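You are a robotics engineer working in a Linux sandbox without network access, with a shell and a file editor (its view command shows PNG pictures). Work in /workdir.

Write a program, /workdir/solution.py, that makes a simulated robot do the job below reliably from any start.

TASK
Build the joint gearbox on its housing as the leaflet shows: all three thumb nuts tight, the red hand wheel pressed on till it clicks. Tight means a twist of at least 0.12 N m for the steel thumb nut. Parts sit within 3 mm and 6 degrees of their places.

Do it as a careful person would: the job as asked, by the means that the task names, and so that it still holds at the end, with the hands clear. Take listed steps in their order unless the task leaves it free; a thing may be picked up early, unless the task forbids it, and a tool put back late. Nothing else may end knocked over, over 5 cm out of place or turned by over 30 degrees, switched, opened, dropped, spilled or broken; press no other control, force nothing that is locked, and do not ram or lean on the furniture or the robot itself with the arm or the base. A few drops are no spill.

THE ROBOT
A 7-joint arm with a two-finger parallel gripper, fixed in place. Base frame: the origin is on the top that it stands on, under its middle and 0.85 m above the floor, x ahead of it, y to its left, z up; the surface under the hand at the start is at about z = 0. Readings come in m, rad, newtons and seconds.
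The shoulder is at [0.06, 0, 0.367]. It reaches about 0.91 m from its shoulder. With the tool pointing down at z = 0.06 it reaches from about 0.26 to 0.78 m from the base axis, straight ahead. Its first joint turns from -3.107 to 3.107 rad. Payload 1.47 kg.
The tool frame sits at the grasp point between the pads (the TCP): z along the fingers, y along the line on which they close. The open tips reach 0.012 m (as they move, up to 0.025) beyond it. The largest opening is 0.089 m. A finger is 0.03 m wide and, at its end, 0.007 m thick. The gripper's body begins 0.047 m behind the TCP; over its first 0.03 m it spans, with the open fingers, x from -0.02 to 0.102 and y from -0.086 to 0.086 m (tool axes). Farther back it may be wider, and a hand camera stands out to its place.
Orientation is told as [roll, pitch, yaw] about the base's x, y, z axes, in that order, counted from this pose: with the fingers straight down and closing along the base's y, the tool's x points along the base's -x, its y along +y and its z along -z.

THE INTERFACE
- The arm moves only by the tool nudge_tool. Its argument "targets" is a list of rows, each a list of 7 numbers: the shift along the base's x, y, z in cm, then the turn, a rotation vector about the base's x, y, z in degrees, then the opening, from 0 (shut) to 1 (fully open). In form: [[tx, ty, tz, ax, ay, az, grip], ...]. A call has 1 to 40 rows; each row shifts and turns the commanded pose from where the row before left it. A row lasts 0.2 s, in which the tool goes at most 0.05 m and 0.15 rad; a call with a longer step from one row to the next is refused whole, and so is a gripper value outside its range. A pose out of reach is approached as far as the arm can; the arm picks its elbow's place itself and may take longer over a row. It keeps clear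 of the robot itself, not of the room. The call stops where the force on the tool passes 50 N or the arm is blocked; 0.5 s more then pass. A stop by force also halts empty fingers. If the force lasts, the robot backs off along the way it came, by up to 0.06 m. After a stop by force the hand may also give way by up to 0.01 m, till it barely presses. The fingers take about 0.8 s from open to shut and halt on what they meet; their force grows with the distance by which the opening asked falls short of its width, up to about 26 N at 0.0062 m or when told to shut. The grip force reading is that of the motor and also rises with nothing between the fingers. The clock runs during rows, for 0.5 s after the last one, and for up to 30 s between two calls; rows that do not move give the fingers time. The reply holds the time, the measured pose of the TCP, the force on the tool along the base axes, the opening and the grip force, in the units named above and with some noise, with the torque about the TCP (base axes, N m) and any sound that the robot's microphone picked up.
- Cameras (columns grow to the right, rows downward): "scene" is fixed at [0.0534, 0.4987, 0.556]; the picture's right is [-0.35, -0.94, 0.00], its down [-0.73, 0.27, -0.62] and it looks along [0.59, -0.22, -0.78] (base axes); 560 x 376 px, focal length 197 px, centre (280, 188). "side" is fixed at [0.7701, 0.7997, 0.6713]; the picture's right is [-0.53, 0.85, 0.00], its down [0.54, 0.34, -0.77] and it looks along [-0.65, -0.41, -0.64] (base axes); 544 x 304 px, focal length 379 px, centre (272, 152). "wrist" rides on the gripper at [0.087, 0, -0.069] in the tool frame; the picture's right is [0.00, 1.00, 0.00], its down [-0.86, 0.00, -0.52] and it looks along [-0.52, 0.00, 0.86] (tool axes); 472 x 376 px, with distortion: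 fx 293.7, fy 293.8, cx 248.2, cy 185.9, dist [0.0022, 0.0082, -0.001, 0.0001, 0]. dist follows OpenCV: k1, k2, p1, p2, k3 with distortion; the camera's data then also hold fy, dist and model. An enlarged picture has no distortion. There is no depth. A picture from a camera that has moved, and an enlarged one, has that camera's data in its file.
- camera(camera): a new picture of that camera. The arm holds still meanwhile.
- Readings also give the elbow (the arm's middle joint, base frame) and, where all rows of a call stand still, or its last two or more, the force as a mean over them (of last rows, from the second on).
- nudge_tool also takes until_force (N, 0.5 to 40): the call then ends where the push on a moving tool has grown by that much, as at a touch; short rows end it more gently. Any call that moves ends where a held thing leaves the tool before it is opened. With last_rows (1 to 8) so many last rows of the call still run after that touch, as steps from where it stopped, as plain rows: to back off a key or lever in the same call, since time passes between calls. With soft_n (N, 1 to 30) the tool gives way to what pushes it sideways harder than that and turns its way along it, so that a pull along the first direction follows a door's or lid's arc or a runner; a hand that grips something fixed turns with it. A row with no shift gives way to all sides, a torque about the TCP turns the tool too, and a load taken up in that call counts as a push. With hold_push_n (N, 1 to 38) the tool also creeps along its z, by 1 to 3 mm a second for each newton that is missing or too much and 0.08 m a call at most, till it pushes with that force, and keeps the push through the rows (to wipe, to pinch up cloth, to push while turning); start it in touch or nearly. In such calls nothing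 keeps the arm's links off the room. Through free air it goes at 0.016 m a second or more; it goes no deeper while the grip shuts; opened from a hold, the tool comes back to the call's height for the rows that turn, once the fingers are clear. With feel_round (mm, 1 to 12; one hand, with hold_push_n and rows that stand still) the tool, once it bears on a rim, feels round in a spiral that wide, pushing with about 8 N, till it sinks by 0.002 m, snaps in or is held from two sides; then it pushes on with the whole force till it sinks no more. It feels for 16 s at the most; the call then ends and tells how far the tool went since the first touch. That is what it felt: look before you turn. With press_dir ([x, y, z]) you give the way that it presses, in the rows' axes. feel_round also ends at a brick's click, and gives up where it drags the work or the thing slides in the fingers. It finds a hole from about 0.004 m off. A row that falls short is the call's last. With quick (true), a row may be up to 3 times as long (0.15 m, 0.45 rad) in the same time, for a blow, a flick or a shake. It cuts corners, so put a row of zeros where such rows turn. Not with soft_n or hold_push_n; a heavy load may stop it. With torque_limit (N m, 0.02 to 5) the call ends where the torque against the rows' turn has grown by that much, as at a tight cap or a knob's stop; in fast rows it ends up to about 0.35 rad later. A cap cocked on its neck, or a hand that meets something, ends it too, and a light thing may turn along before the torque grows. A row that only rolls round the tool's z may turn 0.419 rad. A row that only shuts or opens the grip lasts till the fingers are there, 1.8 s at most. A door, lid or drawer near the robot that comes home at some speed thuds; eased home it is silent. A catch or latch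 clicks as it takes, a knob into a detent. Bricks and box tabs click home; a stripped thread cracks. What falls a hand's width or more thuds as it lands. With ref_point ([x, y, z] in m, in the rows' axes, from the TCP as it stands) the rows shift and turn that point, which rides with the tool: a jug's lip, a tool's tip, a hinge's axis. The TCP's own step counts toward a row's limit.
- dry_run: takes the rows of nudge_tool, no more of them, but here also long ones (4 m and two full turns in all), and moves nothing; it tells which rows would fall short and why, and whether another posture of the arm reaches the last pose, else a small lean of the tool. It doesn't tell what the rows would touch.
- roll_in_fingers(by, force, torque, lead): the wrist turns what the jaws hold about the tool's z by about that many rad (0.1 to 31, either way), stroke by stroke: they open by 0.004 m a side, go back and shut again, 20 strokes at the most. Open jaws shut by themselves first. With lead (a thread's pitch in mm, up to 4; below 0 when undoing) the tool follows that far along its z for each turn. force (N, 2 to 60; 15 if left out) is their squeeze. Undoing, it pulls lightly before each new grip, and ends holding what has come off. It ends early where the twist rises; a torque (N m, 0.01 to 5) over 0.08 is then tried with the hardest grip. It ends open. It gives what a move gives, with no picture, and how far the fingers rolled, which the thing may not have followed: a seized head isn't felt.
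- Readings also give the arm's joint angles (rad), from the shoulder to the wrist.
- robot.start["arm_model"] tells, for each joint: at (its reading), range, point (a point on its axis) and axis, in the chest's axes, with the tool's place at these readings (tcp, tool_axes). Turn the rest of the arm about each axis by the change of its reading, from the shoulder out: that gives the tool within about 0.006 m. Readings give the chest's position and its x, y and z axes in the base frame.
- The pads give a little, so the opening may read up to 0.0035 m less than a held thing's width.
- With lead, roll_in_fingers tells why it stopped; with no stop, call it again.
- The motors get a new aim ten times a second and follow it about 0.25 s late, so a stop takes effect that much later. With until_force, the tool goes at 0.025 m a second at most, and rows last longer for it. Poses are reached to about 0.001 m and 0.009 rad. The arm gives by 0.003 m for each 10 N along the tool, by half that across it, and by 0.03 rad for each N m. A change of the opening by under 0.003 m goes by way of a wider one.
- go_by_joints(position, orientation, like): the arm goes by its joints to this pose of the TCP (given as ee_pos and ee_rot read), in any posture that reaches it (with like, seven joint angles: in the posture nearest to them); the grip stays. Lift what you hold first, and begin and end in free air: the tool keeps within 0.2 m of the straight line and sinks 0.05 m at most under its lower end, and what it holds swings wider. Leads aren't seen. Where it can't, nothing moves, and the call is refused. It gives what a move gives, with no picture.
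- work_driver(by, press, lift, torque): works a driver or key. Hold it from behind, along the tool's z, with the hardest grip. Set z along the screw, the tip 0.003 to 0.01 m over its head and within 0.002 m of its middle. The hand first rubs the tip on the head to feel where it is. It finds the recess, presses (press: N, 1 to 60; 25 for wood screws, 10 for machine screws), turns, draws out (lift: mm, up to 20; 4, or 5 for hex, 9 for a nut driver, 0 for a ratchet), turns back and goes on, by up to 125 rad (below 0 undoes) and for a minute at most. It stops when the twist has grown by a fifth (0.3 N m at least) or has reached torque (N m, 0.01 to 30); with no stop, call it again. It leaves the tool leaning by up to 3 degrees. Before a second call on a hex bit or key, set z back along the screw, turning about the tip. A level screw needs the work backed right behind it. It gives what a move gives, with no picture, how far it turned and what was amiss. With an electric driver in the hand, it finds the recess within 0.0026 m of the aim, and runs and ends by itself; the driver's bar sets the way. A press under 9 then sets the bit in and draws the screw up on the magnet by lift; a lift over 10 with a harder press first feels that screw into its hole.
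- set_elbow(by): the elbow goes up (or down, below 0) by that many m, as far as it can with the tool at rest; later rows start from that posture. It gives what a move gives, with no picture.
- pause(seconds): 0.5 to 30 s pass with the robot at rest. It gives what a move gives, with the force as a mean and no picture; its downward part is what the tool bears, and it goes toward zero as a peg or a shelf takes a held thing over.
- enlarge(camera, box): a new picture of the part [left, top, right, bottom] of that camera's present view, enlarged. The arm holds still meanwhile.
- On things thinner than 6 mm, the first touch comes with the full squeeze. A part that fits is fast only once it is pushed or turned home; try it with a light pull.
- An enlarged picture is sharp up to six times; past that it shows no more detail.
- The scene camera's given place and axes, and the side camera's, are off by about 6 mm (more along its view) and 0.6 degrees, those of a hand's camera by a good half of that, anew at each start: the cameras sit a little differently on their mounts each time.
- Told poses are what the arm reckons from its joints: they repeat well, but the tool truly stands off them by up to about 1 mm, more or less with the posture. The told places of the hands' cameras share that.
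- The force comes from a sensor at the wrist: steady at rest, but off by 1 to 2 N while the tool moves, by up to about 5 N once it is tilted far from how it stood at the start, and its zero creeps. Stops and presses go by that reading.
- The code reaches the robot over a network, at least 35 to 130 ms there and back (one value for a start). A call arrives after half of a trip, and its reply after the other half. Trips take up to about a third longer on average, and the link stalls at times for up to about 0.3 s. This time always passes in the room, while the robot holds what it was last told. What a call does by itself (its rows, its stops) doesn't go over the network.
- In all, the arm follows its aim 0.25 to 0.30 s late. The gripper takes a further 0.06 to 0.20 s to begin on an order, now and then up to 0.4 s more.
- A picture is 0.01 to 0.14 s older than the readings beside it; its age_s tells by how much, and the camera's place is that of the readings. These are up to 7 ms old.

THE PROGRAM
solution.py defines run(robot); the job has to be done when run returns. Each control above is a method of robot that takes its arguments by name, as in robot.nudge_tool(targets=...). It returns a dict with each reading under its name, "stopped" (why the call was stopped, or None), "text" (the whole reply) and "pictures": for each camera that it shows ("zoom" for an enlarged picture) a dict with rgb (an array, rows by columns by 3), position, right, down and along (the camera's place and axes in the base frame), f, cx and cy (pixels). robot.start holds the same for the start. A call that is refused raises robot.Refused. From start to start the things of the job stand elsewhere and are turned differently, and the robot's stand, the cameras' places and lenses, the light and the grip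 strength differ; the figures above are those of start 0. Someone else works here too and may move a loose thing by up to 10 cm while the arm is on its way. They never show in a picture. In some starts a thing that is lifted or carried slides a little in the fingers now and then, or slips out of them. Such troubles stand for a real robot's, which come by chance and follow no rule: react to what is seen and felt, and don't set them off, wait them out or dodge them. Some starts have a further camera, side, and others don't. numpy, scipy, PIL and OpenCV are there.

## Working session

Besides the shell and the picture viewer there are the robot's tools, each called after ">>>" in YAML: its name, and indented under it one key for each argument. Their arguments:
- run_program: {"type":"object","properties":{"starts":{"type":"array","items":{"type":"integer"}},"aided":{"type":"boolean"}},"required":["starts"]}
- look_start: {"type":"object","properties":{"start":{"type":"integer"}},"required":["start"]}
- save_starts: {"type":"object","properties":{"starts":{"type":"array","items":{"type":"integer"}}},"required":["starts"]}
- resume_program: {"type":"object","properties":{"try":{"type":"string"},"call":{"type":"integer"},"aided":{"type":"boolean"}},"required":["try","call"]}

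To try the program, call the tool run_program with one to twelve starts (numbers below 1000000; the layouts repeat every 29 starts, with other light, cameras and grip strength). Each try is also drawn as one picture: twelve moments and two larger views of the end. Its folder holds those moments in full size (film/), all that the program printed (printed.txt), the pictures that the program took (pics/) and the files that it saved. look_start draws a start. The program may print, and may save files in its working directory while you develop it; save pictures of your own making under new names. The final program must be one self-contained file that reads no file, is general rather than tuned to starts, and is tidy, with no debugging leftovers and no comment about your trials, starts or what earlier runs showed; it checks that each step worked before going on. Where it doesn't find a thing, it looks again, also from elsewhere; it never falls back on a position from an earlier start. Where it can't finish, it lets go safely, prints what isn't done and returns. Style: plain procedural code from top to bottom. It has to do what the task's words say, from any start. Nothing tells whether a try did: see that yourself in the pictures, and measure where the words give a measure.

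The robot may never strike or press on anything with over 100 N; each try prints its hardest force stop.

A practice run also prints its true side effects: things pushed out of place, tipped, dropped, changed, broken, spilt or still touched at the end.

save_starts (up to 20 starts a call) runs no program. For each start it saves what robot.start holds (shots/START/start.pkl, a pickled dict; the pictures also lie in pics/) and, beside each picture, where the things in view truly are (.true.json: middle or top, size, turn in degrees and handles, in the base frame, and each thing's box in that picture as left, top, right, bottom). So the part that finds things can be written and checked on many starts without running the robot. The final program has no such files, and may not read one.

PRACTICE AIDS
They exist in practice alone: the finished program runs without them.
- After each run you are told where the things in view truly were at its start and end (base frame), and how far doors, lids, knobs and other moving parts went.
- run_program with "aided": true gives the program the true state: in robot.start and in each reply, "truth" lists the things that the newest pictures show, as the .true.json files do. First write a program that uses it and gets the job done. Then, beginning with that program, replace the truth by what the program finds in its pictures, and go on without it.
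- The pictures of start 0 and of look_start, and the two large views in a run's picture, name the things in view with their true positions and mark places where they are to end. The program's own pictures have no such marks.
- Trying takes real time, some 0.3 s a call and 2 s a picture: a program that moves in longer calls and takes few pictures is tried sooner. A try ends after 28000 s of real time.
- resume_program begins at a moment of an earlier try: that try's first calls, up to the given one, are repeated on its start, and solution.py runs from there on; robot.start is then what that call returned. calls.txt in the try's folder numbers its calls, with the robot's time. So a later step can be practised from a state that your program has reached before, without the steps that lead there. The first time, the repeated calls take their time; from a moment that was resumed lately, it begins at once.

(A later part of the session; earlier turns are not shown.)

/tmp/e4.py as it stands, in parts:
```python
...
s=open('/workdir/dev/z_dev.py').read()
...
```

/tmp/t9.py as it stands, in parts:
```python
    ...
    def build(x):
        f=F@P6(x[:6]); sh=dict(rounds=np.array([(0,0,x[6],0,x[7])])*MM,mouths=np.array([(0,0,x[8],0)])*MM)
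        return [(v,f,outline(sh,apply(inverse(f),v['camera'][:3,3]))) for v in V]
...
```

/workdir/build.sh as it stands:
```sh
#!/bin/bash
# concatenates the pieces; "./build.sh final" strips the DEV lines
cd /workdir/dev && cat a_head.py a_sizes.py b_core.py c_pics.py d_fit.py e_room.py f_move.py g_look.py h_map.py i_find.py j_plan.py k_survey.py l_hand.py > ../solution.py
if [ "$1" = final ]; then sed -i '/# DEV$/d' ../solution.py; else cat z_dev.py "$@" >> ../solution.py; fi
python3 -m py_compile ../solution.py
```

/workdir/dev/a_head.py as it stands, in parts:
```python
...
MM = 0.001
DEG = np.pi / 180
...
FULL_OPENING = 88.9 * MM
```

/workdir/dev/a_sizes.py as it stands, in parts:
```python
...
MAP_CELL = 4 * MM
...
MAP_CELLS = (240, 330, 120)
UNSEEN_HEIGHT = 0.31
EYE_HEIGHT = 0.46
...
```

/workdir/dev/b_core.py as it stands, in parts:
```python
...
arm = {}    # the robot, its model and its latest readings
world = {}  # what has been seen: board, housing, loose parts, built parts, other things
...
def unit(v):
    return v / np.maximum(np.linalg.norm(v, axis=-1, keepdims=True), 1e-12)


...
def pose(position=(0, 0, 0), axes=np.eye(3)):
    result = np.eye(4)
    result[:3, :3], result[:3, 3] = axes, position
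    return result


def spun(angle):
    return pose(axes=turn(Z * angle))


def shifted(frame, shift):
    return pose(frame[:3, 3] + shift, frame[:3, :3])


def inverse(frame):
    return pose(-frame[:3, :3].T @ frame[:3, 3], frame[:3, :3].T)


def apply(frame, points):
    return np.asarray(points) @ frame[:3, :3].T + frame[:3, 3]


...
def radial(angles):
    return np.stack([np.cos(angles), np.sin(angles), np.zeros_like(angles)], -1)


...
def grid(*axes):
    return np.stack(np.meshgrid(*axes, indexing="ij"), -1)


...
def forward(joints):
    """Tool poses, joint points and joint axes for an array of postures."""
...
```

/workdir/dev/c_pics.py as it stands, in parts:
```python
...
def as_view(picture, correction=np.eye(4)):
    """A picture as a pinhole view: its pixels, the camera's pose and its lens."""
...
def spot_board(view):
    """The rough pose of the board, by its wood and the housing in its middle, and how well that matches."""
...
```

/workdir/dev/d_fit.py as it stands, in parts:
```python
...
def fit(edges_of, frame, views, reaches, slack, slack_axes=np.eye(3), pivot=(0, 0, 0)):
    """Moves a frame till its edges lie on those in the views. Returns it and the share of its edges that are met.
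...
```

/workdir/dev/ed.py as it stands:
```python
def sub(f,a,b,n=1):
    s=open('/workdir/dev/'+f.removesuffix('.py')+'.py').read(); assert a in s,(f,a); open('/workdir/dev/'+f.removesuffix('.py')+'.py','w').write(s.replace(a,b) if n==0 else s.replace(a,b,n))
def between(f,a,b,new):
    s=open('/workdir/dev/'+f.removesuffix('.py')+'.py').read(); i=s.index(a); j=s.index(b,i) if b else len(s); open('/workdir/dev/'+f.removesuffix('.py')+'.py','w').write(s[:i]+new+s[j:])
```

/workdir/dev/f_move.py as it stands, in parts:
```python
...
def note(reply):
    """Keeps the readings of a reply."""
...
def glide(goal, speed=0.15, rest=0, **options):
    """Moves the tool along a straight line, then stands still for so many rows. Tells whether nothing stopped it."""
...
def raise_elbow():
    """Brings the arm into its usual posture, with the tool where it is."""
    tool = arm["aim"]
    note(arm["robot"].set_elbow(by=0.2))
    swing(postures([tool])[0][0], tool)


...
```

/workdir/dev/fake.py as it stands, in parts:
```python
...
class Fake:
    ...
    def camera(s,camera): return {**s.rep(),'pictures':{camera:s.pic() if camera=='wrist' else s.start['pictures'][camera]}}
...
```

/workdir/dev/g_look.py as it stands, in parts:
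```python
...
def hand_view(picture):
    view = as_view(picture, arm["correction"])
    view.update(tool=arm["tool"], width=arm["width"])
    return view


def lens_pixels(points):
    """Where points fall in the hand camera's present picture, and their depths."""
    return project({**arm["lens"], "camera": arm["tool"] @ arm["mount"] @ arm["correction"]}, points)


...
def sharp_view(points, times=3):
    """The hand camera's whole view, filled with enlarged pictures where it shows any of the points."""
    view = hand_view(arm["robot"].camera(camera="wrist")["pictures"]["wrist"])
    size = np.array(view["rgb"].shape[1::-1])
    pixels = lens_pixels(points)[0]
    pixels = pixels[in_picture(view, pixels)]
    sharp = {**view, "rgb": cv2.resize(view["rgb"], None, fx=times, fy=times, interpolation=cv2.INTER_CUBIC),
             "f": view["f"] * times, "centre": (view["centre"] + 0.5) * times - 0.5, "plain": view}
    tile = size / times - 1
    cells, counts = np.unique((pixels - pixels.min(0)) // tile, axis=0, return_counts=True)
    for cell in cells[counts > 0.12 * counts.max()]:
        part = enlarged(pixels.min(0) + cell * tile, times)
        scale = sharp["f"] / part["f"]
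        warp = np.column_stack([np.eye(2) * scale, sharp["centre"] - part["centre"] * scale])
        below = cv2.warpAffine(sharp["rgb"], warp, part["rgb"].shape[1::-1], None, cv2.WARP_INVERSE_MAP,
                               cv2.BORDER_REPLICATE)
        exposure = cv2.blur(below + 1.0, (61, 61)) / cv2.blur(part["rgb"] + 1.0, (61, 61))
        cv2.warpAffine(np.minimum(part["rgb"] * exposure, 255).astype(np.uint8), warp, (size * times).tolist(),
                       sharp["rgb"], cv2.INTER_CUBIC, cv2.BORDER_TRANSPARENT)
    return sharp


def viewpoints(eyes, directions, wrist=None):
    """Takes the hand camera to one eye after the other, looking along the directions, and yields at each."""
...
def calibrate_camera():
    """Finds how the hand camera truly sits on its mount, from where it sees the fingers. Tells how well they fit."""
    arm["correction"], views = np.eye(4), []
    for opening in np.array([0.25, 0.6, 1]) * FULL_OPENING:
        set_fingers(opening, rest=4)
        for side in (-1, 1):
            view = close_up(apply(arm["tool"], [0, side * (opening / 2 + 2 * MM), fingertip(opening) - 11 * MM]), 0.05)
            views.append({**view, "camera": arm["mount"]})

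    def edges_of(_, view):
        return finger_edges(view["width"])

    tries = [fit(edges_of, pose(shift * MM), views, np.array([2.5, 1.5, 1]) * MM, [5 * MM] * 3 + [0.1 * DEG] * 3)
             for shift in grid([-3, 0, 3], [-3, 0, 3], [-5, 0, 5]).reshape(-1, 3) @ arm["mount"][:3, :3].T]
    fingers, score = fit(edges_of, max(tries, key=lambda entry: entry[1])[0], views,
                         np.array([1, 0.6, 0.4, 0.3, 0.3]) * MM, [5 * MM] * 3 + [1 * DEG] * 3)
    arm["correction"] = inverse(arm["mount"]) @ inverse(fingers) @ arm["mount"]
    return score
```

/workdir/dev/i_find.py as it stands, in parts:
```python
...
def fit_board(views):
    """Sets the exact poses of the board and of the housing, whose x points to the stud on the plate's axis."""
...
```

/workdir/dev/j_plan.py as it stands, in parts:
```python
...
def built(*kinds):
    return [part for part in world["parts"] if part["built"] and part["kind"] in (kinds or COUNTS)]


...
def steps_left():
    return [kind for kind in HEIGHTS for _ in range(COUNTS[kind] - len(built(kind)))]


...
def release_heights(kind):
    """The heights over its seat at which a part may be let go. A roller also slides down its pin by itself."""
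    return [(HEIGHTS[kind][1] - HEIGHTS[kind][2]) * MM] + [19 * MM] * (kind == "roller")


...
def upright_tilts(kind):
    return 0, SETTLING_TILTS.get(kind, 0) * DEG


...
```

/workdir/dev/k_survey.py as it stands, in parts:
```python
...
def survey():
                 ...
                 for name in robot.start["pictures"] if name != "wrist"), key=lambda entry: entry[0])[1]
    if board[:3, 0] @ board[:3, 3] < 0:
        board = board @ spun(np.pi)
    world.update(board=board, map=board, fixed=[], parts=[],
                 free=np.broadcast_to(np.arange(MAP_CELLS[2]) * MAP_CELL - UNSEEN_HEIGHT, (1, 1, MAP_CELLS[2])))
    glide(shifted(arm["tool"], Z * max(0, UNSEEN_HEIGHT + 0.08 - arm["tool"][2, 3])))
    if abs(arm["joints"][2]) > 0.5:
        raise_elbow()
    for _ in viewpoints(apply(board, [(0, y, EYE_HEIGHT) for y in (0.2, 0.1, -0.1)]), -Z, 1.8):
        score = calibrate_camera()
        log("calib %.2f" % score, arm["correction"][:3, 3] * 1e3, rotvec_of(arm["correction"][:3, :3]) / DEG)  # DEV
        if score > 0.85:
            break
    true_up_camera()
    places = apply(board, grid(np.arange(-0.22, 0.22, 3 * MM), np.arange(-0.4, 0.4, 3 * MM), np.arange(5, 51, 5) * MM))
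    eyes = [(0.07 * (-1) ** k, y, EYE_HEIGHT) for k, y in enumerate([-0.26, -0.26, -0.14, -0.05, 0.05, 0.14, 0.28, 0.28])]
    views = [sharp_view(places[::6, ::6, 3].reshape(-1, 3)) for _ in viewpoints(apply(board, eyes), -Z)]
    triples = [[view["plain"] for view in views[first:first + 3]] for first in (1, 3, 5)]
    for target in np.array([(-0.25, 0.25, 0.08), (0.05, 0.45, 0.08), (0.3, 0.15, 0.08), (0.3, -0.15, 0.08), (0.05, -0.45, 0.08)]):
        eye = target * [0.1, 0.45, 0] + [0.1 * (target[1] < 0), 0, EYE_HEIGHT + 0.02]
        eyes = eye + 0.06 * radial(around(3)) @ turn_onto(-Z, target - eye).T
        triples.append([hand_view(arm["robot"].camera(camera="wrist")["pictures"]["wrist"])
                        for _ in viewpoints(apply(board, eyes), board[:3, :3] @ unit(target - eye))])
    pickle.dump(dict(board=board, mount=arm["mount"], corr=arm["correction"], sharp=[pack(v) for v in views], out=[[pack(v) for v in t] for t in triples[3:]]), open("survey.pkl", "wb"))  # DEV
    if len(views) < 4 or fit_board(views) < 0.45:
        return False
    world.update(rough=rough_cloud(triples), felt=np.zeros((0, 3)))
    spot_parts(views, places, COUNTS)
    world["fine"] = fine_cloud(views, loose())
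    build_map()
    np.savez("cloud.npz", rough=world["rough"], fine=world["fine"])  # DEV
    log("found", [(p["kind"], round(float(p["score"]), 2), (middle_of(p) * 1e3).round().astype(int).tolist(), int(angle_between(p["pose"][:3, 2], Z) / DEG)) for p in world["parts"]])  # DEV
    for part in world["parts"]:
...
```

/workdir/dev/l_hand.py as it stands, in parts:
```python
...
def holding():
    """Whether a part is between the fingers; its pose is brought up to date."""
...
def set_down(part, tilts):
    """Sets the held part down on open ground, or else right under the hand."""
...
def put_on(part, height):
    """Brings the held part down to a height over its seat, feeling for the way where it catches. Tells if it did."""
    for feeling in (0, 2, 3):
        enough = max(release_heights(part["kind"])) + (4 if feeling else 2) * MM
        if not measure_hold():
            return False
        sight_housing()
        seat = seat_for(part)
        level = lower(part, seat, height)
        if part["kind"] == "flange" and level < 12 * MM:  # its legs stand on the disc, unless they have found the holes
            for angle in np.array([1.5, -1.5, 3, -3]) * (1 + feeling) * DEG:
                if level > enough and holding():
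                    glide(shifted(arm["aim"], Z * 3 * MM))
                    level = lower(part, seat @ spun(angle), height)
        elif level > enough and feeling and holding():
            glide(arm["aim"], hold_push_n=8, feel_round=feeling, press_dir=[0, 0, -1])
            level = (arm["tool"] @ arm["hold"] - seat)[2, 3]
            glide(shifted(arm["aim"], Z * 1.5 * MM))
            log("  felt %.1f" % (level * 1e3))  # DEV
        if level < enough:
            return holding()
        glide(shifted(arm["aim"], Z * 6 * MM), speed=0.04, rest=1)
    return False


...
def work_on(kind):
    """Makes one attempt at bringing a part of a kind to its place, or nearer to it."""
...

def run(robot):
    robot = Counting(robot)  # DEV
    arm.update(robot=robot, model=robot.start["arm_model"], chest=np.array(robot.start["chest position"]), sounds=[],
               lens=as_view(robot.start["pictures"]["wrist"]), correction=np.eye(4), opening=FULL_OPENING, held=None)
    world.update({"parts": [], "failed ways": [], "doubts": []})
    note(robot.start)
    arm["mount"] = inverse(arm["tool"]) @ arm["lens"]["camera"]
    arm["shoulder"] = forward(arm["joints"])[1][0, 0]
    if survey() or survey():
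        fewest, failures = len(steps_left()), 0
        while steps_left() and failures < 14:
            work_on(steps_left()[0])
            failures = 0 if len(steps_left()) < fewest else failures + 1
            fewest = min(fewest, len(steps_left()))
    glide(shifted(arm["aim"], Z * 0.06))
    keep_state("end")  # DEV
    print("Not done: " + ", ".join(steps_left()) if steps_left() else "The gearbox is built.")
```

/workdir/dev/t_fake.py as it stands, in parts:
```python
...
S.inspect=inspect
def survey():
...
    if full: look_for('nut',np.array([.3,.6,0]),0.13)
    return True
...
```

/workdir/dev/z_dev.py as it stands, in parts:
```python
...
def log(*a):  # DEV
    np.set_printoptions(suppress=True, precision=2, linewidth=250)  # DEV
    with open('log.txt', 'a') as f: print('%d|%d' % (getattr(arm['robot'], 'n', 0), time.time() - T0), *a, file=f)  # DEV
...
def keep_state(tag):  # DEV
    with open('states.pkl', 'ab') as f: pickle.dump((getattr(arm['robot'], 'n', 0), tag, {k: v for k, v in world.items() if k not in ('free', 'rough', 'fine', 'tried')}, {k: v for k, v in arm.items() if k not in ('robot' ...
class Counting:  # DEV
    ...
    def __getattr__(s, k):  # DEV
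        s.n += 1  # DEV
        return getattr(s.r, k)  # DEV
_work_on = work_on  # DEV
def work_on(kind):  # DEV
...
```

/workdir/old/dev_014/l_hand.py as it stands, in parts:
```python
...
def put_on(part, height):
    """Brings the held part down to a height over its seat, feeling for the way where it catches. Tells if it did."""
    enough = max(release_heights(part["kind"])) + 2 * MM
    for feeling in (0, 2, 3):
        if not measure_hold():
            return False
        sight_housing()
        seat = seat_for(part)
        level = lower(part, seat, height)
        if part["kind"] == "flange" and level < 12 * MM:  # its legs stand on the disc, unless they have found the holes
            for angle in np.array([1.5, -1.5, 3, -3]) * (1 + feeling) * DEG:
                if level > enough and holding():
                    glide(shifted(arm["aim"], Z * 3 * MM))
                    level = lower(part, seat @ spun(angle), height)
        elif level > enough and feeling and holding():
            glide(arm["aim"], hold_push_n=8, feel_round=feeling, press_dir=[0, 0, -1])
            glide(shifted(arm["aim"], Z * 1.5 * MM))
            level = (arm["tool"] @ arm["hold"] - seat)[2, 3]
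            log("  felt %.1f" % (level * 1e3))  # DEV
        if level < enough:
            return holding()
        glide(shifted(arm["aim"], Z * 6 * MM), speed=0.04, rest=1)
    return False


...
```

```bash
cd /workdir && cat dev/j_plan.py
```

```text
# ---------------------------------------------------------------- where the parts go

def built(*kinds):
    return [part for part in world["parts"] if part["built"] and part["kind"] in (kinds or COUNTS)]


def loose(*kinds):
    return [part for part in world["parts"] if not part["built"] and part["kind"] in (kinds or COUNTS)]


def steps_left():
    return [kind for kind in HEIGHTS for _ in range(COUNTS[kind] - len(built(kind)))]


def free_seats(kind):
    """Where parts of a kind have yet to go, as the parts under them stand; the seat nearest to the robot first."""
    housing, under = world["housing"], {part["kind"]: part["pose"] for part in built()}
    if kind in ("roller", "nut"):
        seats = [housing @ pose([x * MM, y * MM, 0]) for x, y in (PINS if kind == "roller" else STUDS)]
    elif kind == "bearing":
        seats = [under["shaft"] @ pose(X * CAM)]
    elif kind == "disc":
        seats = [pose(under["bearing"][:3, 3], housing[:3, :3])]
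    elif kind == "flange":  # a little towards the disc, so that its legs clear the rims of the holes
        seats = [pose((0.85 * under["shaft"] + 0.15 * under["disc"])[:3, 3], under["disc"][:3, :3])]
    else:
        seats = [under["shaft"] if kind == "wheel" else housing]
    seats = [pose([*seat[:2, 3], housing[2, 3] + HEIGHTS[kind][2] * MM]) @ spun(heading(seat)) for seat in seats]
    seats = [seat for seat in seats if all(distance(seat, part["pose"]) > 0.01 for part in built(kind))]
    return sorted(seats, key=lambda seat: np.linalg.norm(seat[:3, 3] - arm["shoulder"]))


def seat_for(part):
    """The free seat that is nearest to a part, turned as much like it as its shape allows."""
    seat = min(free_seats(part["kind"]), key=lambda seat: distance(seat, part["pose"]))
    step = REPEATS.get(part["kind"], 1e-6)
    return seat @ spun(step * np.round(heading(inverse(seat) @ part["pose"]) / step))


def on_seat(part, height=None):
    """Whether a part is on its pin or shaft, at most so far over its seat; or else as far as it may be let go."""
    off = inverse(seat_for(part)) @ part["pose"]
    height = max(release_heights(part["kind"])) + 2.5 * MM if height is None else height
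    return (-2.5 * MM < off[2, 3] < height and np.hypot(*off[:2, 3]) < 2.5 * MM
            and angle_between(off[:3, 2], Z) < np.clip(height / radius_of(part["kind"]), 1.5 * DEG, 12 * DEG))


def release_heights(kind):
    """The heights over its seat at which a part may be let go. A roller also slides down its pin by itself."""
    return [(HEIGHTS[kind][1] - HEIGHTS[kind][2]) * MM] + [19 * MM] * (kind == "roller")


def release_poses(part):
    kind = part["kind"]
    if on_seat(part):
        return np.array([shifted(seat_for(part), Z * release_heights(kind)[0])])
    return np.array([shifted(seat, Z * height) @ spun(spin) for height in release_heights(kind)
                     for seat in free_seats(kind) for spin in np.arange(0, 359 * DEG, REPEATS.get(kind, 15 * DEG))])


def rise_of(kind):
    """How far over the place where it is let go a part is clear of what it goes onto."""
    return (HEIGHTS[kind][0] - HEIGHTS[kind][1] + 11) * MM


# ---------------------------------------------------------------- planning how to take and place a part

def crowding(gap):
    """The cost of a gap round the hand: nothing from 3 mm on, and endless where the hand would touch."""
    return np.where(gap < 0, np.inf, 4 * np.clip(1 - gap / (3 * MM), 0, 1) ** 2)


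def way_up(tools):
    """The steepest direction along the pads of each tool pose."""
    return unit(Z - tools[..., :3, 1] * tools[..., 2, 1, None])


def hemmed_in(part):
    return gap_to_map(middle_of(part)[None])[0] < 0.03


def way_back(part, tools):
    """The shift from each tool pose at a part to where the hand hovers; along the fingers if things may overhang."""
    return HOVER * (-tools[..., :3, 2] if hemmed_in(part) else way_up(tools))


def pose_costs(tools, backs, opening, without=None):
    """What speaks against each tool pose and the straight way back from it, and the posture at the end of that way."""
    costs, joints = np.zeros(len(tools)), np.zeros((len(tools), 7))
    backs, balls = np.broadcast_to(backs, (len(tools), 3)), hand_balls(opening)
    few = balls[(np.abs(balls[:, 0]) == balls[0, 0]) & (balls[:, 2] == balls[0, 2]) | (balls[:, 3] > 20 * MM)]
    for share, some, solve in ((0, few, False), (0, balls[::5], True), (0, balls, False), (0.2, balls[::2], False),
                               (0.55, balls[::2], False), (1, balls[::2], True)):
        live = np.flatnonzero(costs < np.inf)
        if not len(live):
            break
        moved = tools[live]
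        moved[:, :3, 3] += share * backs[live]
        costs[live] = np.maximum(costs[live], crowding(gaps(carried(some, moved), without).min(1)))
        live, moved = live[costs[live] < np.inf], moved[costs[live] < np.inf]
        if solve and len(live):
            found, good = postures(moved)
            good &= (forearm_room(found) > 0) & ((share == 0) | (np.abs(found - joints[live]).max(1) < 0.7))
            costs[live[~good]], joints[live] = np.inf, found
    costs[costs < np.inf] += (1 - room_to_map(tools[costs < np.inf], opening) / 0.035).clip(0)
    awkward = [np.abs(joints[:, 6]) - 2.3, 2 * (0.4 - np.abs(joints[:, 5])), 8 * (joints[:, 3] - 2.85)]
    return costs + np.clip(awkward, 0, None).sum(0), joints


@lru_cache(None)
def holds_on(offset, width, bottom, top):
    """The tool poses, in a part's frame, that bring the pads onto a grip, and what speaks against each."""
    lean, aside, depth = grid(around(48), np.arange(-8, 9) * 1.6 * MM, np.arange(-4, 9) * 1.2 * MM).reshape(-1, 3).T
    middles = np.column_stack([aside, 0 * aside, fingertip(width) - depth])
    tools = np.tile(np.eye(4), (len(lean), 1, 1))
    tools[:, :3, :3] = turn(np.outer(lean, Y)) @ TOOL_DOWN
    tools[:, :3, 3] = [0, offset, (bottom + top) / 2] - np.einsum("nij,nj->ni", tools[:, :3, :3], middles)
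    side = middles[:, None] + np.linspace(-0.5, 0.5, 41)[:, None] * (top - bottom) * tools[:, None, 2, :3]
    inset = np.minimum(PAD_HALF - np.abs(side[..., 0]), fingertip(width) - PAD_SETBACK - side[..., 2])
    covered = (inset > 0).mean(1)
    enough = np.minimum(covered * max(1, (top - bottom) / (7 * MM)), 1)
    costs = (3 * (1 - enough) + 0.4 * (1 - covered) + 3 * (1 - inset.max(1) / (3.5 * MM)).clip(0)
             + 30 * np.abs(aside) + 2 * (width > 0.06))
    good = (enough > 0.5) & (inset.max(1) > 1.5 * MM)
    return tools[good], costs[good]


def ways_round(frames, grip, surcharge=0.0):
    """The ways (tool pose, width, cost) to take a grip from above, for each of the frames that it is given in."""
    holds, costs = holds_on(*grip)
    ways = np.zeros((len(frames), len(holds)), [("tool", float, (4, 4)), ("width", float), ("cost", float)])
    ways["tool"], ways["width"] = np.asarray(frames)[:, None] @ holds, grip[1]
    slant, askew = np.arccos(np.clip(-ways["tool"][..., 2, 2], -1, 1)), np.abs(ways["tool"][..., 2, 1])
    ways["cost"] = costs + 0.6 * slant + 3 * askew + surcharge
    return ways[(slant < STEEPEST) & (askew < 0.45)]


def exact_ways(part):
    """The ways to take a part across its axis, so that it keeps its pose in the fingers."""
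    frame = part["pose"]
    level = (world["board"][:3, 1] if abs(frame[2, 2]) > 0.99 else np.cross(Z, frame[:3, 2])) @ frame[:3, :3]
    frames = [frame @ spun(angle) for angle in np.arctan2(-level[0], level[1]) + around(24)]
    ways = np.concatenate([ways_round(frames, tuple(grip)) for grip in SHAPES[part["kind"]]["grips"]])
    if part["kind"] == "flange":  # one of its legs had best face the hand camera
        ways["cost"] += 2 * np.prod(ways["tool"][:, :3, 0] @ frame[:3, :2], 1) ** 2
    return ways


def rough_ways(part):
    """The ways to take a part by its middle from any side, in which it may swivel as the fingers close."""
    rims, ways = apply(part["pose"], rim_points(part["kind"])), []
    for angle in heading(world["board"]) + around(24):
        frame = pose(middle_of(part), turn(Z * angle))
        across = apply(inverse(frame), rims)[:, 1]
        skew = abs(np.sin(2 * angle_between(frame[:3, 1], part["pose"][:3, 2])))
        ways.append(ways_round([frame @ pose(Y * (across.min() + across.max()) / 2)],
                               (0, round(np.ptp(across), 3), -MM, MM), 0.7 + 0.7 * skew))
    return np.concatenate(ways)


def best_goal(part, hold, width, goals, rise, start):
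    """The goal that a part held in this way is best brought to, the first ones by choice: cost, pose, posture above."""
    best = (np.inf, None, None)
    for first in range(0, len(goals), 72):
        some = goals[first:first + 72]
        if first / len(goals) + 0.3 < best[0]:
            tools = some @ inverse(hold)
            costs, joints = pose_costs(tools, Z * rise, width + PLAY, part)
            costs = np.maximum(costs, crowding(gaps(carried(hand_balls(width)[::3], tools), part).min(1)))
            costs += 0.03 * np.abs(joints - start).sum(1) + (first + np.arange(len(some))) // 24 * 24 / len(goals)
            if costs.min() < best[0]:
                best = (costs.min(), some[costs.argmin()], joints[costs.argmin()])
    return best


def upright_tilts(kind):
    return 0, SETTLING_TILTS.get(kind, 0) * DEG


def resting_tilt(lean, tilts):
    """The tilt, within a range, at which to set down a part whose axis leans by so much from the fingers'."""
    return np.clip(lean - 60 * DEG, *tilts)


def best_way(part, ways, play, goals_for, rise, tilts=(0, 0)):
    """The best of the ways to take a part that lets it reach one of the goals for its hold; its cost may be endless."""
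    lean = np.arccos(np.clip(-ways["tool"][:, :3, 2] @ part["pose"][:3, 2], -1, 1))
    slant = np.abs(lean - resting_tilt(lean, tilts))
    ways = ways.copy()
    ways["cost"] += 0.6 * slant + 0.5 * slant ** 2
    for failed in world["failed ways"]:
        ways["cost"] += 2 * np.exp(-((ways["tool"] - failed)[:, :3] ** 2 * [4, 4, 4, 2000]).sum((1, 2)))
    ways = ways[slant < STEEPEST]
    ways = ways[np.argsort(ways["cost"])]
    best, tried, hits = {"cost": np.inf}, set(), 0
    for batch in np.split(ways, np.cumsum(np.minimum(50 * 2 ** np.arange(40), 3000))):
        if not len(batch) or batch["cost"][0] + 0.4 > best["cost"] or hits > 10:
            break
        joints = np.zeros((len(batch), 7))
        for width in np.unique(batch["width"]):
            alike = batch["width"] == width
            tools = batch["tool"][alike]
            costs, joints[alike] = pose_costs(tools, way_back(part, tools), width + play)
            tools[:, :3, 3] += way_back(part, tools)
            costs += 2 * out_of_sight(part, tools)
            batch["cost"][alike] += costs + 0.03 * np.abs(joints[alike] - arm["joints"]).sum(1)
        enough = hits + 3
        for k in np.argsort(batch["cost"]):
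            tool, width, cost = batch[k]
            if cost + 0.2 >= best["cost"] or hits == enough:
                break
            hold = inverse(tool) @ part["pose"]
            likeness = (width, *hold[:3, 0 if part["kind"] in REPEATS else 2:].round(4).ravel())
            if likeness not in tried:
                tried.add(likeness)
                cost += best_goal(part, hold, width, goals_for(hold), rise, joints[k])[0]
                hits += cost < np.inf
                if cost < best["cost"]:
                    best = {"cost": cost, "tool": tool, "hold": hold, "width": width, "joints": joints[k],
                            "opening": width + max(play, 3 * MM), "back": way_back(part, tool)}
    return best


def free_spots(part):
    """A few places on open ground within easy reach where a part can be set down, the best first."""
    spots = apply(world["board"], grid(np.arange(-0.19, 0.11, 0.01), np.arange(-0.3, 0.301, 0.01), [0]).reshape(-1, 3))
    spots[:, 2] = level_under(spots)
    size = max(radius_of(part["kind"]), height_of(part["kind"]) / 2)
    spots = spots[(level_under(spots[:, None] + (size + 0.012) * radial(around(8))) == spots[:, 2:]).all(1)]
    radii = np.linspace(0, size + 0.05, 14)
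    probes = spots[:, None, None] + radii[:, None, None] * radial(around(24)) + Z * 4 * MM
    blocked = gaps(np.pad(probes, ((0, 0),) * 3 + ((0, 1),)), part) < 3.9 * MM
    open_radius = np.cumprod(~blocked.any(2), 1).mean(1) * radii[-1]
    reach = np.linalg.norm((spots - arm["shoulder"])[:, :2], axis=1)
    merit = (open_radius + spots[:, 2] - 0.2 * (np.abs(reach - 0.46) - 0.09).clip(0)
             - 0.02 * np.linalg.norm(spots - part["pose"][:3, 3], axis=1))
    merit[open_radius < size + 0.012] = -np.inf
    chosen = []
    while len(chosen) < 6 and merit.max() > -np.inf:
        chosen.append(spots[merit.argmax()])
        merit[np.linalg.norm(spots - chosen[-1], axis=1) < 0.07] = -np.inf
    return chosen


def resting_poses(kind, hold, spots, tilts):
    """The poses in which a part held in this way touches down on the spots, tilted within a range."""
    hanging = TOOL_DOWN @ hold[:3, :3]
    lean = angle_between(hanging[:, 2], Z)
    axis = unit(np.cross(hanging[:, 2], Z) + 1e-9 * Y)
    frame = pose(axes=turn(axis * (lean - resting_tilt(lean, tilts))) @ hanging) @ pose(-Z * height_of(kind) / 2)
    frame = shifted(frame, -Z * apply(frame, rim_points(kind))[:, 2].min())
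    turned = [spun(angle) @ frame for angle in around(24)]
    return np.array([shifted(frame, spot) for spot in spots for frame in turned])


def plan_move(part, plays, seating=True):
    """The best way to take a part to its seat or, at a surcharge, to open ground, upright or on its side; or None."""
    kind, ways, best = part["kind"], exact_ways(part), {"cost": np.inf}
    detour = 3 + 4 * part["detours"]
    options = [(0, None)] * seating + [(detour, upright_tilts(kind))] + [(detour + 1.5, LYING)] * (kind not in FLAT)
    for tighter, play in enumerate(plays):
        for surcharge, tilts in options:
            surcharge += 2 * tighter
            if best["cost"] < surcharge + 1:
                break
            if tilts is None:
                goals = release_poses(part)
                way = best_way(part, ways, play, lambda hold: goals, rise_of(kind))
            else:
                spots = free_spots(part)
                more = np.concatenate([ways, rough_ways(part)]) if tilts == LYING and kind != "shaft" else ways
                way = best_way(part, more, play, lambda hold: resting_poses(kind, hold, spots, tilts), HOVER, tilts)
            if way["cost"] + surcharge < best["cost"]:
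                best = {**way, "cost": way["cost"] + surcharge, "tilts": tilts}
    return best if best["cost"] < np.inf else None


def pushing_poses(part, track):
    """The poses from which the shut fingers can sweep a part along the x of a frame in its middle, and their costs."""
    tips = hand_balls(0)[hand_balls(0)[:, 2] > fingertip(0) - 10 * MM, :3]
    rims = apply(inverse(track) @ part["pose"], rim_points(part["kind"]))
    tools, misses = [], []
    for quarter, lean in grid(around(4), np.arange(-60, 61, 4) * DEG).reshape(-1, 2):
        axes = turn(X * lean) @ turn(Z * quarter) @ TOOL_DOWN
        points = tips @ axes.T
        corner = [points[:, 0].max(), *points[points[:, 2].argmin(), 1:]]
        shifts = grid([rims[:, 0].min() / MM - 2], np.arange(-16, 17), np.arange(-4, 4)).reshape(-1, 3) * MM - corner
        miss = np.linalg.norm(((points + shifts[:, None]) / rims.max(0))[..., 1:], axis=-1).min(1)
        tools += [track @ pose(shift, axes) for shift in shifts[miss < 0.7]]
        misses += list(miss[miss < 0.7])
    return np.array(tools), 6 * np.array(misses) ** 2


def plan_push(part):
    """The best way to sweep a part with the shut fingers to where it is easier to take, or None."""
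    best = {"cost": np.inf}
    for angle in heading(world["board"]) + around(4):
        along = radial(angle)
        tools, misses = pushing_poses(part, pose(middle_of(part), turn(Z * angle)))
        costs, joints = pose_costs(tools, Z * HOVER, 0)
        for step in range(1, 17):
            keep = np.argsort(costs + misses)[:250]
            tools, costs, misses, joints, shift = tools[keep], costs[keep], misses[keep], joints[keep], along * step / 100
            costs = np.maximum(costs, pose_costs(pose(shift) @ tools, Z * HOVER, 0, part)[0])
            k = (costs + misses).argmin()
            cost = costs[k] + misses[k] + 0.1 * step
            if cost + 1 >= best["cost"] or gaps(np.r_[middle_of(part) + shift, 0][None], part)[0] < MM:
                break
            if step % 3 == 1 and step > 1:
                part["pose"] = shifted(part["pose"], shift)
                hopeless = {"cost": 10 + 25 * np.linalg.norm(middle_of(part) - arm["shoulder"])}
                cost += (plan_move(part, [PLAY], False) or hopeless)["cost"]
                if os.environ.get("V"): print("     ", along.round(1), step, "%.1f %.1f %.1f" % (costs[k], misses[k], cost))  # DEV
                part["pose"] = shifted(part["pose"], -shift)
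                if cost < best["cost"]:
                    best = {"cost": cost, "tool": tools[k], "joints": joints[k], "push": shift}
    return best if best["cost"] < np.inf else None


def plan_next(kind):
    """The part to move next for a step, and the way to do it: one of its kind, or else one that is in their way."""
    parts = sorted(loose(kind), key=lambda part: distance(part["pose"], world["housing"]) - 0.1 * part["pose"][2, 2]
                   + 0.2 * part["missed"])
    middles = np.array([middle_of(part) for part in parts])
    others = [(gap_to_part(other, middles).min(), other) for other in loose() if other["kind"] != kind]
    near = parts + [other for gap, other in others if gap < 0.04]
    farther = [other for gap, other in others
               if 0.04 < gap < 0.13 and not level_under(middle_of(other)) and not other["detours"]]
    # The map errs on the safe side and the hand stops at a touch, so the mapped things may be taken to be smaller.
    for some, plays, shrinkage in ((near, [PLAY, PLAY / 2], 0), (near + farther, [PLAY / 2], 1.5), (near, [], 1.5),
                                   (near, [PLAY / 2, 0.8 * MM], 3), (near, [], 3)):
        for part in some:
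            world["free"] += shrinkage * MM
            stuck = not plays or part["missed"] and hemmed_in(part)
            way = stuck and plan_push(part) or plan_move(part, plays, part["kind"] == kind)
            world["free"] -= shrinkage * MM
            if way:
                return part, way
    return None, None
```

```bash
cd /workdir && for n in 122 89 100 84 87 72 83 78 99 132; do echo -n "$n: "; grep -E "  cam |^[0-9|]* FLANGE|^[0-9|]* BEARING" runs/015_start$n/log.txt | awk '{ if($2=="cam") printf "%s(%s) ",$3,$4; else printf "%s ",$2}'; echo; done; ls pics | head -50
```

```text
122: 1.5(0.85) BEARING -2.6(0.76) -1.8(0.77) FLANGE 
89: -1.8(0.88) BEARING -4.7(0.77) -2.1(0.76) FLANGE 
100: -8.1(0.80) 0.4(0.81) BEARING -2.4(0.70) FLANGE 
84: -1.2(0.86) BEARING -2.1(0.76) FLANGE 
87: 4.8(0.83) 0.4(0.83) BEARING -2.9(0.76) -1.1(0.75) FLANGE 
72: 2.2(0.83) BEARING 0.9(0.83) BEARING -2.0(0.73) FLANGE 
83: 3.3(0.87) -0.1(0.87) BEARING -6.1(0.77) 0.3(0.77) FLANGE 
78: 7.3(0.77) -1.2(0.78) BEARING -5.8(0.71) -3.8(0.72) -0.2(0.72) FLANGE 
99: 0.8(0.84) BEARING 2.3(0.73) FLANGE 
132: -4.9(0.81) 0.0(0.82) BEARING 0.7(0.73) FLANGE 
t.png
u.png
v.png
```

```bash
cd /workdir && python3 - <<'E'
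exec(open('dev/ed.py').read())
sub('g_look','''    tries = [fit(edges_of, pose(shift * MM), views, np.array([2.5, 1.5, 1]) * MM, [5 * MM] * 3 + [0.1 * DEG] * 3)
             for shift in grid([-3, 0, 3], [-3, 0, 3], [-5, 0, 5]).reshape(-1, 3) @ arm["mount"][:3, :3].T]
''','''    shifts = grid(np.arange(-9, 10, 3), np.arange(-9, 10, 3), np.arange(-20, 21, 5)).reshape(-1, 3) * MM
    tries = [fit(edges_of, pose(shift), views, np.array([2.5, 1.5, 1]) * MM, [5 * MM] * 3 + [0.1 * DEG] * 3)
             for shift in shifts @ arm["mount"][:3, :3].T]
''')
sub('g_look','''def lens_pixels(points):''','''def wide_view():
    return hand_view(arm["robot"].camera(camera="wrist")["pictures"]["wrist"])


def lens_pixels(points):''')
sub('g_look','''    view = hand_view(arm["robot"].camera(camera="wrist")["pictures"]["wrist"])
''','''    view = wide_view()
''')
between('k_survey','def survey():','    for _ in viewpoints(apply(board, [(0, y, EYE','''def find_board():
    """The rough pose of the board, or None. The hand looks where the fixed cameras suggest, then round about."""
    robot = arm["robot"]
    guesses = [spot_board(as_view(robot.camera(camera=name)["pictures"][name]))
               for name in robot.start["pictures"] if name != "wrist"]
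    places = [board[:3, 3] for _, board in sorted(guesses, key=lambda entry: -entry[0])]
    for place in places + list(0.45 * radial(np.array([45, 0, -45]) * DEG)):
        for needed in (0.35, 0.5):
            spotted = [spot_board(wide_view()) for _ in viewpoints([place + Z * EYE_HEIGHT], -Z, 1.8)]
            if not spotted or spotted[0][0] < needed:
                break
            score, board = spotted[0]
            if score > 0.5 and np.linalg.norm(board[:3, 3] - place) < 0.1:
                return board @ spun(np.pi * (board[:3, 0] @ board[:3, 3] < 0))
            place = board[:3, 3]
    return None


def survey():
    """Finds the board, the housing, the parts and the things round them. Tells whether the board was found."""
    world.update(board=np.eye(4), map=np.eye(4), fixed=[], parts=[],
                 free=np.broadcast_to(np.arange(MAP_CELLS[2]) * MAP_CELL - UNSEEN_HEIGHT, (1, 1, MAP_CELLS[2])))
    glide(shifted(arm["tool"], Z * max(0, UNSEEN_HEIGHT + 0.08 - arm["tool"][2, 3])))
    if abs(arm["joints"][2]) > 0.5:
        raise_elbow()
    board = find_board()
    log("board", board)  # DEV
    if board is None:
        return False
    world["board"] = board
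''')
sub('k_survey','''        triples.append([hand_view(arm["robot"].camera(camera="wrist")["pictures"]["wrist"])
                        for _ in viewpoints(apply(board, eyes), board[:3, :3] @ unit(target - eye))])''','''        triples.append([wide_view() for _ in viewpoints(apply(board, eyes), board[:3, :3] @ unit(target - eye))])''')
sub('k_survey','fit_board(views) < 0.45','fit_board(views) < 0.35')
sub('l_hand','''    for feeling in (0, 2, 3):
        enough = max(release_heights(part["kind"])) + (4 if feeling else 2) * MM
''','''    enough = max(release_heights(part["kind"])) + 2 * MM
    for feeling in (0, 2, 3):
''')
sub('l_hand','''        if level < enough:
            return holding()''','''        if level < enough + 2 * MM * (feeling > 0):
            return holding()''')
between('l_hand','def run(robot):',None,'''def build():
    """Goes through the leaflet's steps, till all are done or one has failed again and again."""
    fewest, failures = len(steps_left()), 0
    while steps_left() and failures < 20:
        try:
            work_on(steps_left()[0])
        except arm["robot"].Refused as refusal:
            print("A move was refused:", refusal)
            if holding():
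                set_down(arm["held"], upright_tilts(arm["held"]["kind"]))
        failures = 0 if len(steps_left()) < fewest else failures + 1
        fewest = min(fewest, len(steps_left()))


def run(robot):
    robot = Counting(robot)  # DEV
    arm.update(robot=robot, model=robot.start["arm_model"], chest=np.array(robot.start["chest position"]), sounds=[],
               lens=as_view(robot.start["pictures"]["wrist"]), correction=np.eye(4), opening=FULL_OPENING, held=None)
    world.update({"parts": [], "failed ways": [], "doubts": [], "cam is set": False})
    note(robot.start)
    arm["mount"] = inverse(arm["tool"]) @ arm["lens"]["camera"]
    arm["shoulder"] = forward(arm["joints"])[1][0, 0]
    if survey() or survey():
        build()
    glide(shifted(arm["aim"], Z * 0.06))
    keep_state("end")  # DEV
    undone = steps_left() + ["the cam's direction"] * (not world["cam is set"])
    print("Not done: " + ", ".join(undone) if undone else "The gearbox is built.")
''')
sub('z_dev','''        return getattr(s.r, k)  # DEV
''','''        def call(**kw):  # DEV
            r = getattr(s.r, k)(**kw)  # DEV
            try:  # DEV
                if r.get('truth') and r.get('pictures'):  # DEV
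                    with open('truth.pkl', 'ab') as f: pickle.dump((s.n, r['truth']), f)  # DEV
            except Exception: pass  # DEV
            return r  # DEV
        return call  # DEV
''')
E
cat dev/h_map.py | sed -n '/^def build_map/,$p' | head -30; sed -n '/^def gap_to_ground/,/^def /p' dev/e_room.py; cat dev/fake.py dev/t_fake.py | cut -c1-200; ./build.sh
```

```text
def build_map():
    """Works out how far each cell round the board is from the other things, which count as solid down to the table."""
    world["rough"] = other_things(world["rough"], 18 * MM, 8 * MM)
    world["fine"] = crowded(other_things(world["fine"], 7 * MM, 4 * MM), 4 * MM, 5)
    points = crowded(world["rough"], 0.02, 20)
    for _ in range(2):
        points = np.array([points[group].mean(0) for group in cKDTree(points).query_ball_point(points, 8 * MM)])
        points = points.reshape(-1, 3)
    points = np.vstack([points, world["fine"], world["felt"]])
    cells = (apply(inverse(world["board"]), points) - MAP_CORNER) / MAP_CELL
    cells = cells[np.unique(cells.round(), axis=0, return_index=True)[1]]
    ends = cells[cKDTree(cells).query_pairs(0.05 / MAP_CELL, output_type="ndarray")[::3]]
    halves = np.round(np.vstack([cells, *np.linspace(ends[:, 0], ends[:, 1], 6)[1:-1]]) * [2, 2, 1]).astype(int)
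    tops = np.full(2 * np.array(MAP_CELLS[:2]), -1)
    halves = halves[((halves[:, :2] >= 0) & (halves[:, :2] < tops.shape)).all(1)]
    np.maximum.at(tops, tuple(halves[:, :2].T), halves[:, 2])
    for contour in cv2.findContours((tops >= 0).astype(np.uint8), cv2.RETR_EXTERNAL, cv2.CHAIN_APPROX_NONE)[0]:
        centre, radius = cv2.minEnclosingCircle(contour)  # of a tall, slim thing only a piece of the outline may show
        covered = np.linalg.norm(grid(*map(np.arange, tops.shape)) - centre[::-1], axis=-1) < radius + 4
        if radius * MAP_CELL / 2 < 0.06 < tops[tuple(contour[:, 0].T[::-1])].max() * MAP_CELL:
            tops[covered] = tops[covered].max()
    outside, inside = (np.stack([cv2.distanceTransform(((tops < level) == side).astype(np.uint8), cv2.DIST_L2, 5)
                                 for level in range(MAP_CELLS[2])])[:, ::2, ::2].clip(0, 200) / 2 for side in (1, 0))
    free = outside - (inside - 0.5).clip(0)
    for up in range(1, 28):
        free[up:] = np.minimum(free[up:], np.sqrt(outside[:-up] ** 2 + up ** 2))
    world["map"], world["free"] = world["board"], np.moveaxis(free, 0, 2) * MAP_CELL - MM
def gap_to_ground(points):
    return np.minimum(points[:, 2], gap_to_boxes(BOARD_BOXES, apply(inverse(world["board"]), points)))


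@lru_cache(None)
def rim_points(kind):
"""kinematic stand-in for the robot, to check code paths offline"""
import pickle, numpy as np
from scipy.spatial.transform import Rotation
class Fake:
    class Refused(Exception): pass
    def __init__(s,S,n):
        s.S=S; s.start=pickle.load(open(f'/workdir/shots/{n%29}/start.pkl','rb')); s.q=np.array(s.start['joint angles']); s.w=s.last=0.0888; s.n=0; s.pics=0; s.t=0; s.strokes=0; s.tw=0; s.text=''
        s.T=S.pose(s.start['ee_pos'],Rotation.from_euler('xyz',s.start['ee_rot']).as_matrix()@S.TOOL_DOWN)
    def rep(s,stopped=None):
        s.n+=1
        if s.w: s.last=s.w
        return {'ee_pos':s.T[:3,3].copy(),'ee_rot':Rotation.from_matrix(s.T[:3,:3]@s.S.TOOL_DOWN).as_euler('xyz'),'joint angles':s.q.copy(),'grip_width':s.w or s.last-s.S.PLAY,'ft_force':[0,0,0],'torq
    def nudge_tool(s,targets,**k):
        assert 1<=len(targets)<=40; s.t+=0.6; s.text='heard: snap' if k.get('until_force',0)>20 else ''
        for r in targets:
            v=np.radians(r[3:6]); d=np.linalg.norm(r[:3]); assert d<=5 and 0<=r[6]<=1,r
            assert np.linalg.norm(v)<=0.15 or np.linalg.norm(v)<=0.419 and d<1e-6 and np.linalg.norm(np.cross(v,s.T[:3,2]))<1e-3,r
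            s.T=s.S.pose(s.T[:3,3]+np.array(r[:3])/100,s.S.turn(v)@s.T[:3,:3]); s.w=r[6]*0.0889; s.t+=max(0.2,d/2.5*('until_force' in k))
            if d>0.5 or np.linalg.norm(v)>0.03: s.q=s.S.solve_joints(s.T[None],s.q[None],4)[0][0]
        s.q=s.S.solve_joints(s.T[None],s.q[None])[0][0]
        if 'torque_limit' in k:
            s.strokes+=1; s.tw=0.2*(s.strokes%7==0)
            if s.tw: return s.rep('torque')
        return s.rep()
    def go_by_joints(s,position,orientation,like):
        s.t+=1+np.abs(s.q-like).max()/0.9; s.text=''
        s.T=s.S.pose(position,Rotation.from_euler('xyz',orientation).as_matrix()@s.S.TOOL_DOWN); s.q=np.array(like); return s.rep()
    def pic(s):
        p=dict(s.start['pictures']['wrist']); C=s.T@s.S.arm['mount']; s.pics+=1
        p.update(position=C[:3,3],right=C[:3,0],down=C[:3,1],along=C[:3,2]); return p
    def camera(s,camera): return {**s.rep(),'pictures':{camera:s.pic() if camera=='wrist' else s.start['pictures'][camera]}}
    def enlarge(s,camera,box):
        assert box[0]>=0 and box[1]>=0 and box[2]<=472 and box[3]<=376
        p=s.pic(); k=472/(box[2]-box[0]); p.update(f=p['f']*k,cx=(p['cx']-box[0])*k,cy=(p['cy']-box[1])*k,dist=None); return {**s.rep(),'pictures':{'zoom':p}}
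"""runs the job steps on the kinematic stand-in, with vision stubbed out"""
exec(open('/workdir/dev/env.py').read())
import fake
os.environ['STRICT']='1'
n=int(sys.argv[1]); os.makedirs(f'/tmp/w{n}',exist_ok=True); os.chdir(f'/tmp/w{n}'); os.system('rm -f *')
R=fake.Fake(S,n); f0=S.fit; full=len(sys.argv)>2
if full:
    S.fit=lambda e,fr,*a,**k:(f0(e,fr,*a,**k) and fr,0.9); sv=S.survey; S.rough_cloud=lambda t:np.load(f'/workdir/dev/cache/cloud{n}.npy'); S.spot_parts=lambda *a:0
else:
    S.fit=lambda e,fr,*a,**k:(fr,0.9); sv=lambda:glide(shifted(arm['tool'],Z*0.05)); S.snap=lambda *a:0; S.cut_out=lambda *a:0; S.edges_among=lambda t:lambda *a:np.zeros((1,6))
    def fa(part,radius=0):
        S.log('FIND AGAIN'); part['pose']=grounded(part['kind'],shifted(part['pose'],Z*0.005))
        if radius==0.08: part.update(pose=seat_for(part),built=True)
    S.find_again=fa
S.colour_overlap=lambda *a:1; S.right_way_round=lambda k,f,v:f
ins=S.inspect
def inspect(p):
    ins(p)
    if p['kind']=='nut' and not p.get('seen'): p['pose']=shifted(p['pose'],Z*0.006); p['seen']=1
    return True
S.inspect=inspect
def survey():
    sv(); world['felt']=np.zeros((0,3)); world.update(pickle.load(open(f'/tmp/world{n}.pkl','rb'))); build_map()
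    for p in world['parts']: p['pose']=grounded(p['kind'],p['pose']); p.update(UNTOUCHED)
    if full: look_for('nut',np.array([.3,.6,0]),0.13)
    return True
S.survey=survey
t=time.time(); S.run(R); print(n,'calls',R.n,'pics',R.pics,'sim %.0f'%R.t,'cpu %.0f'%(time.time()-t))
```

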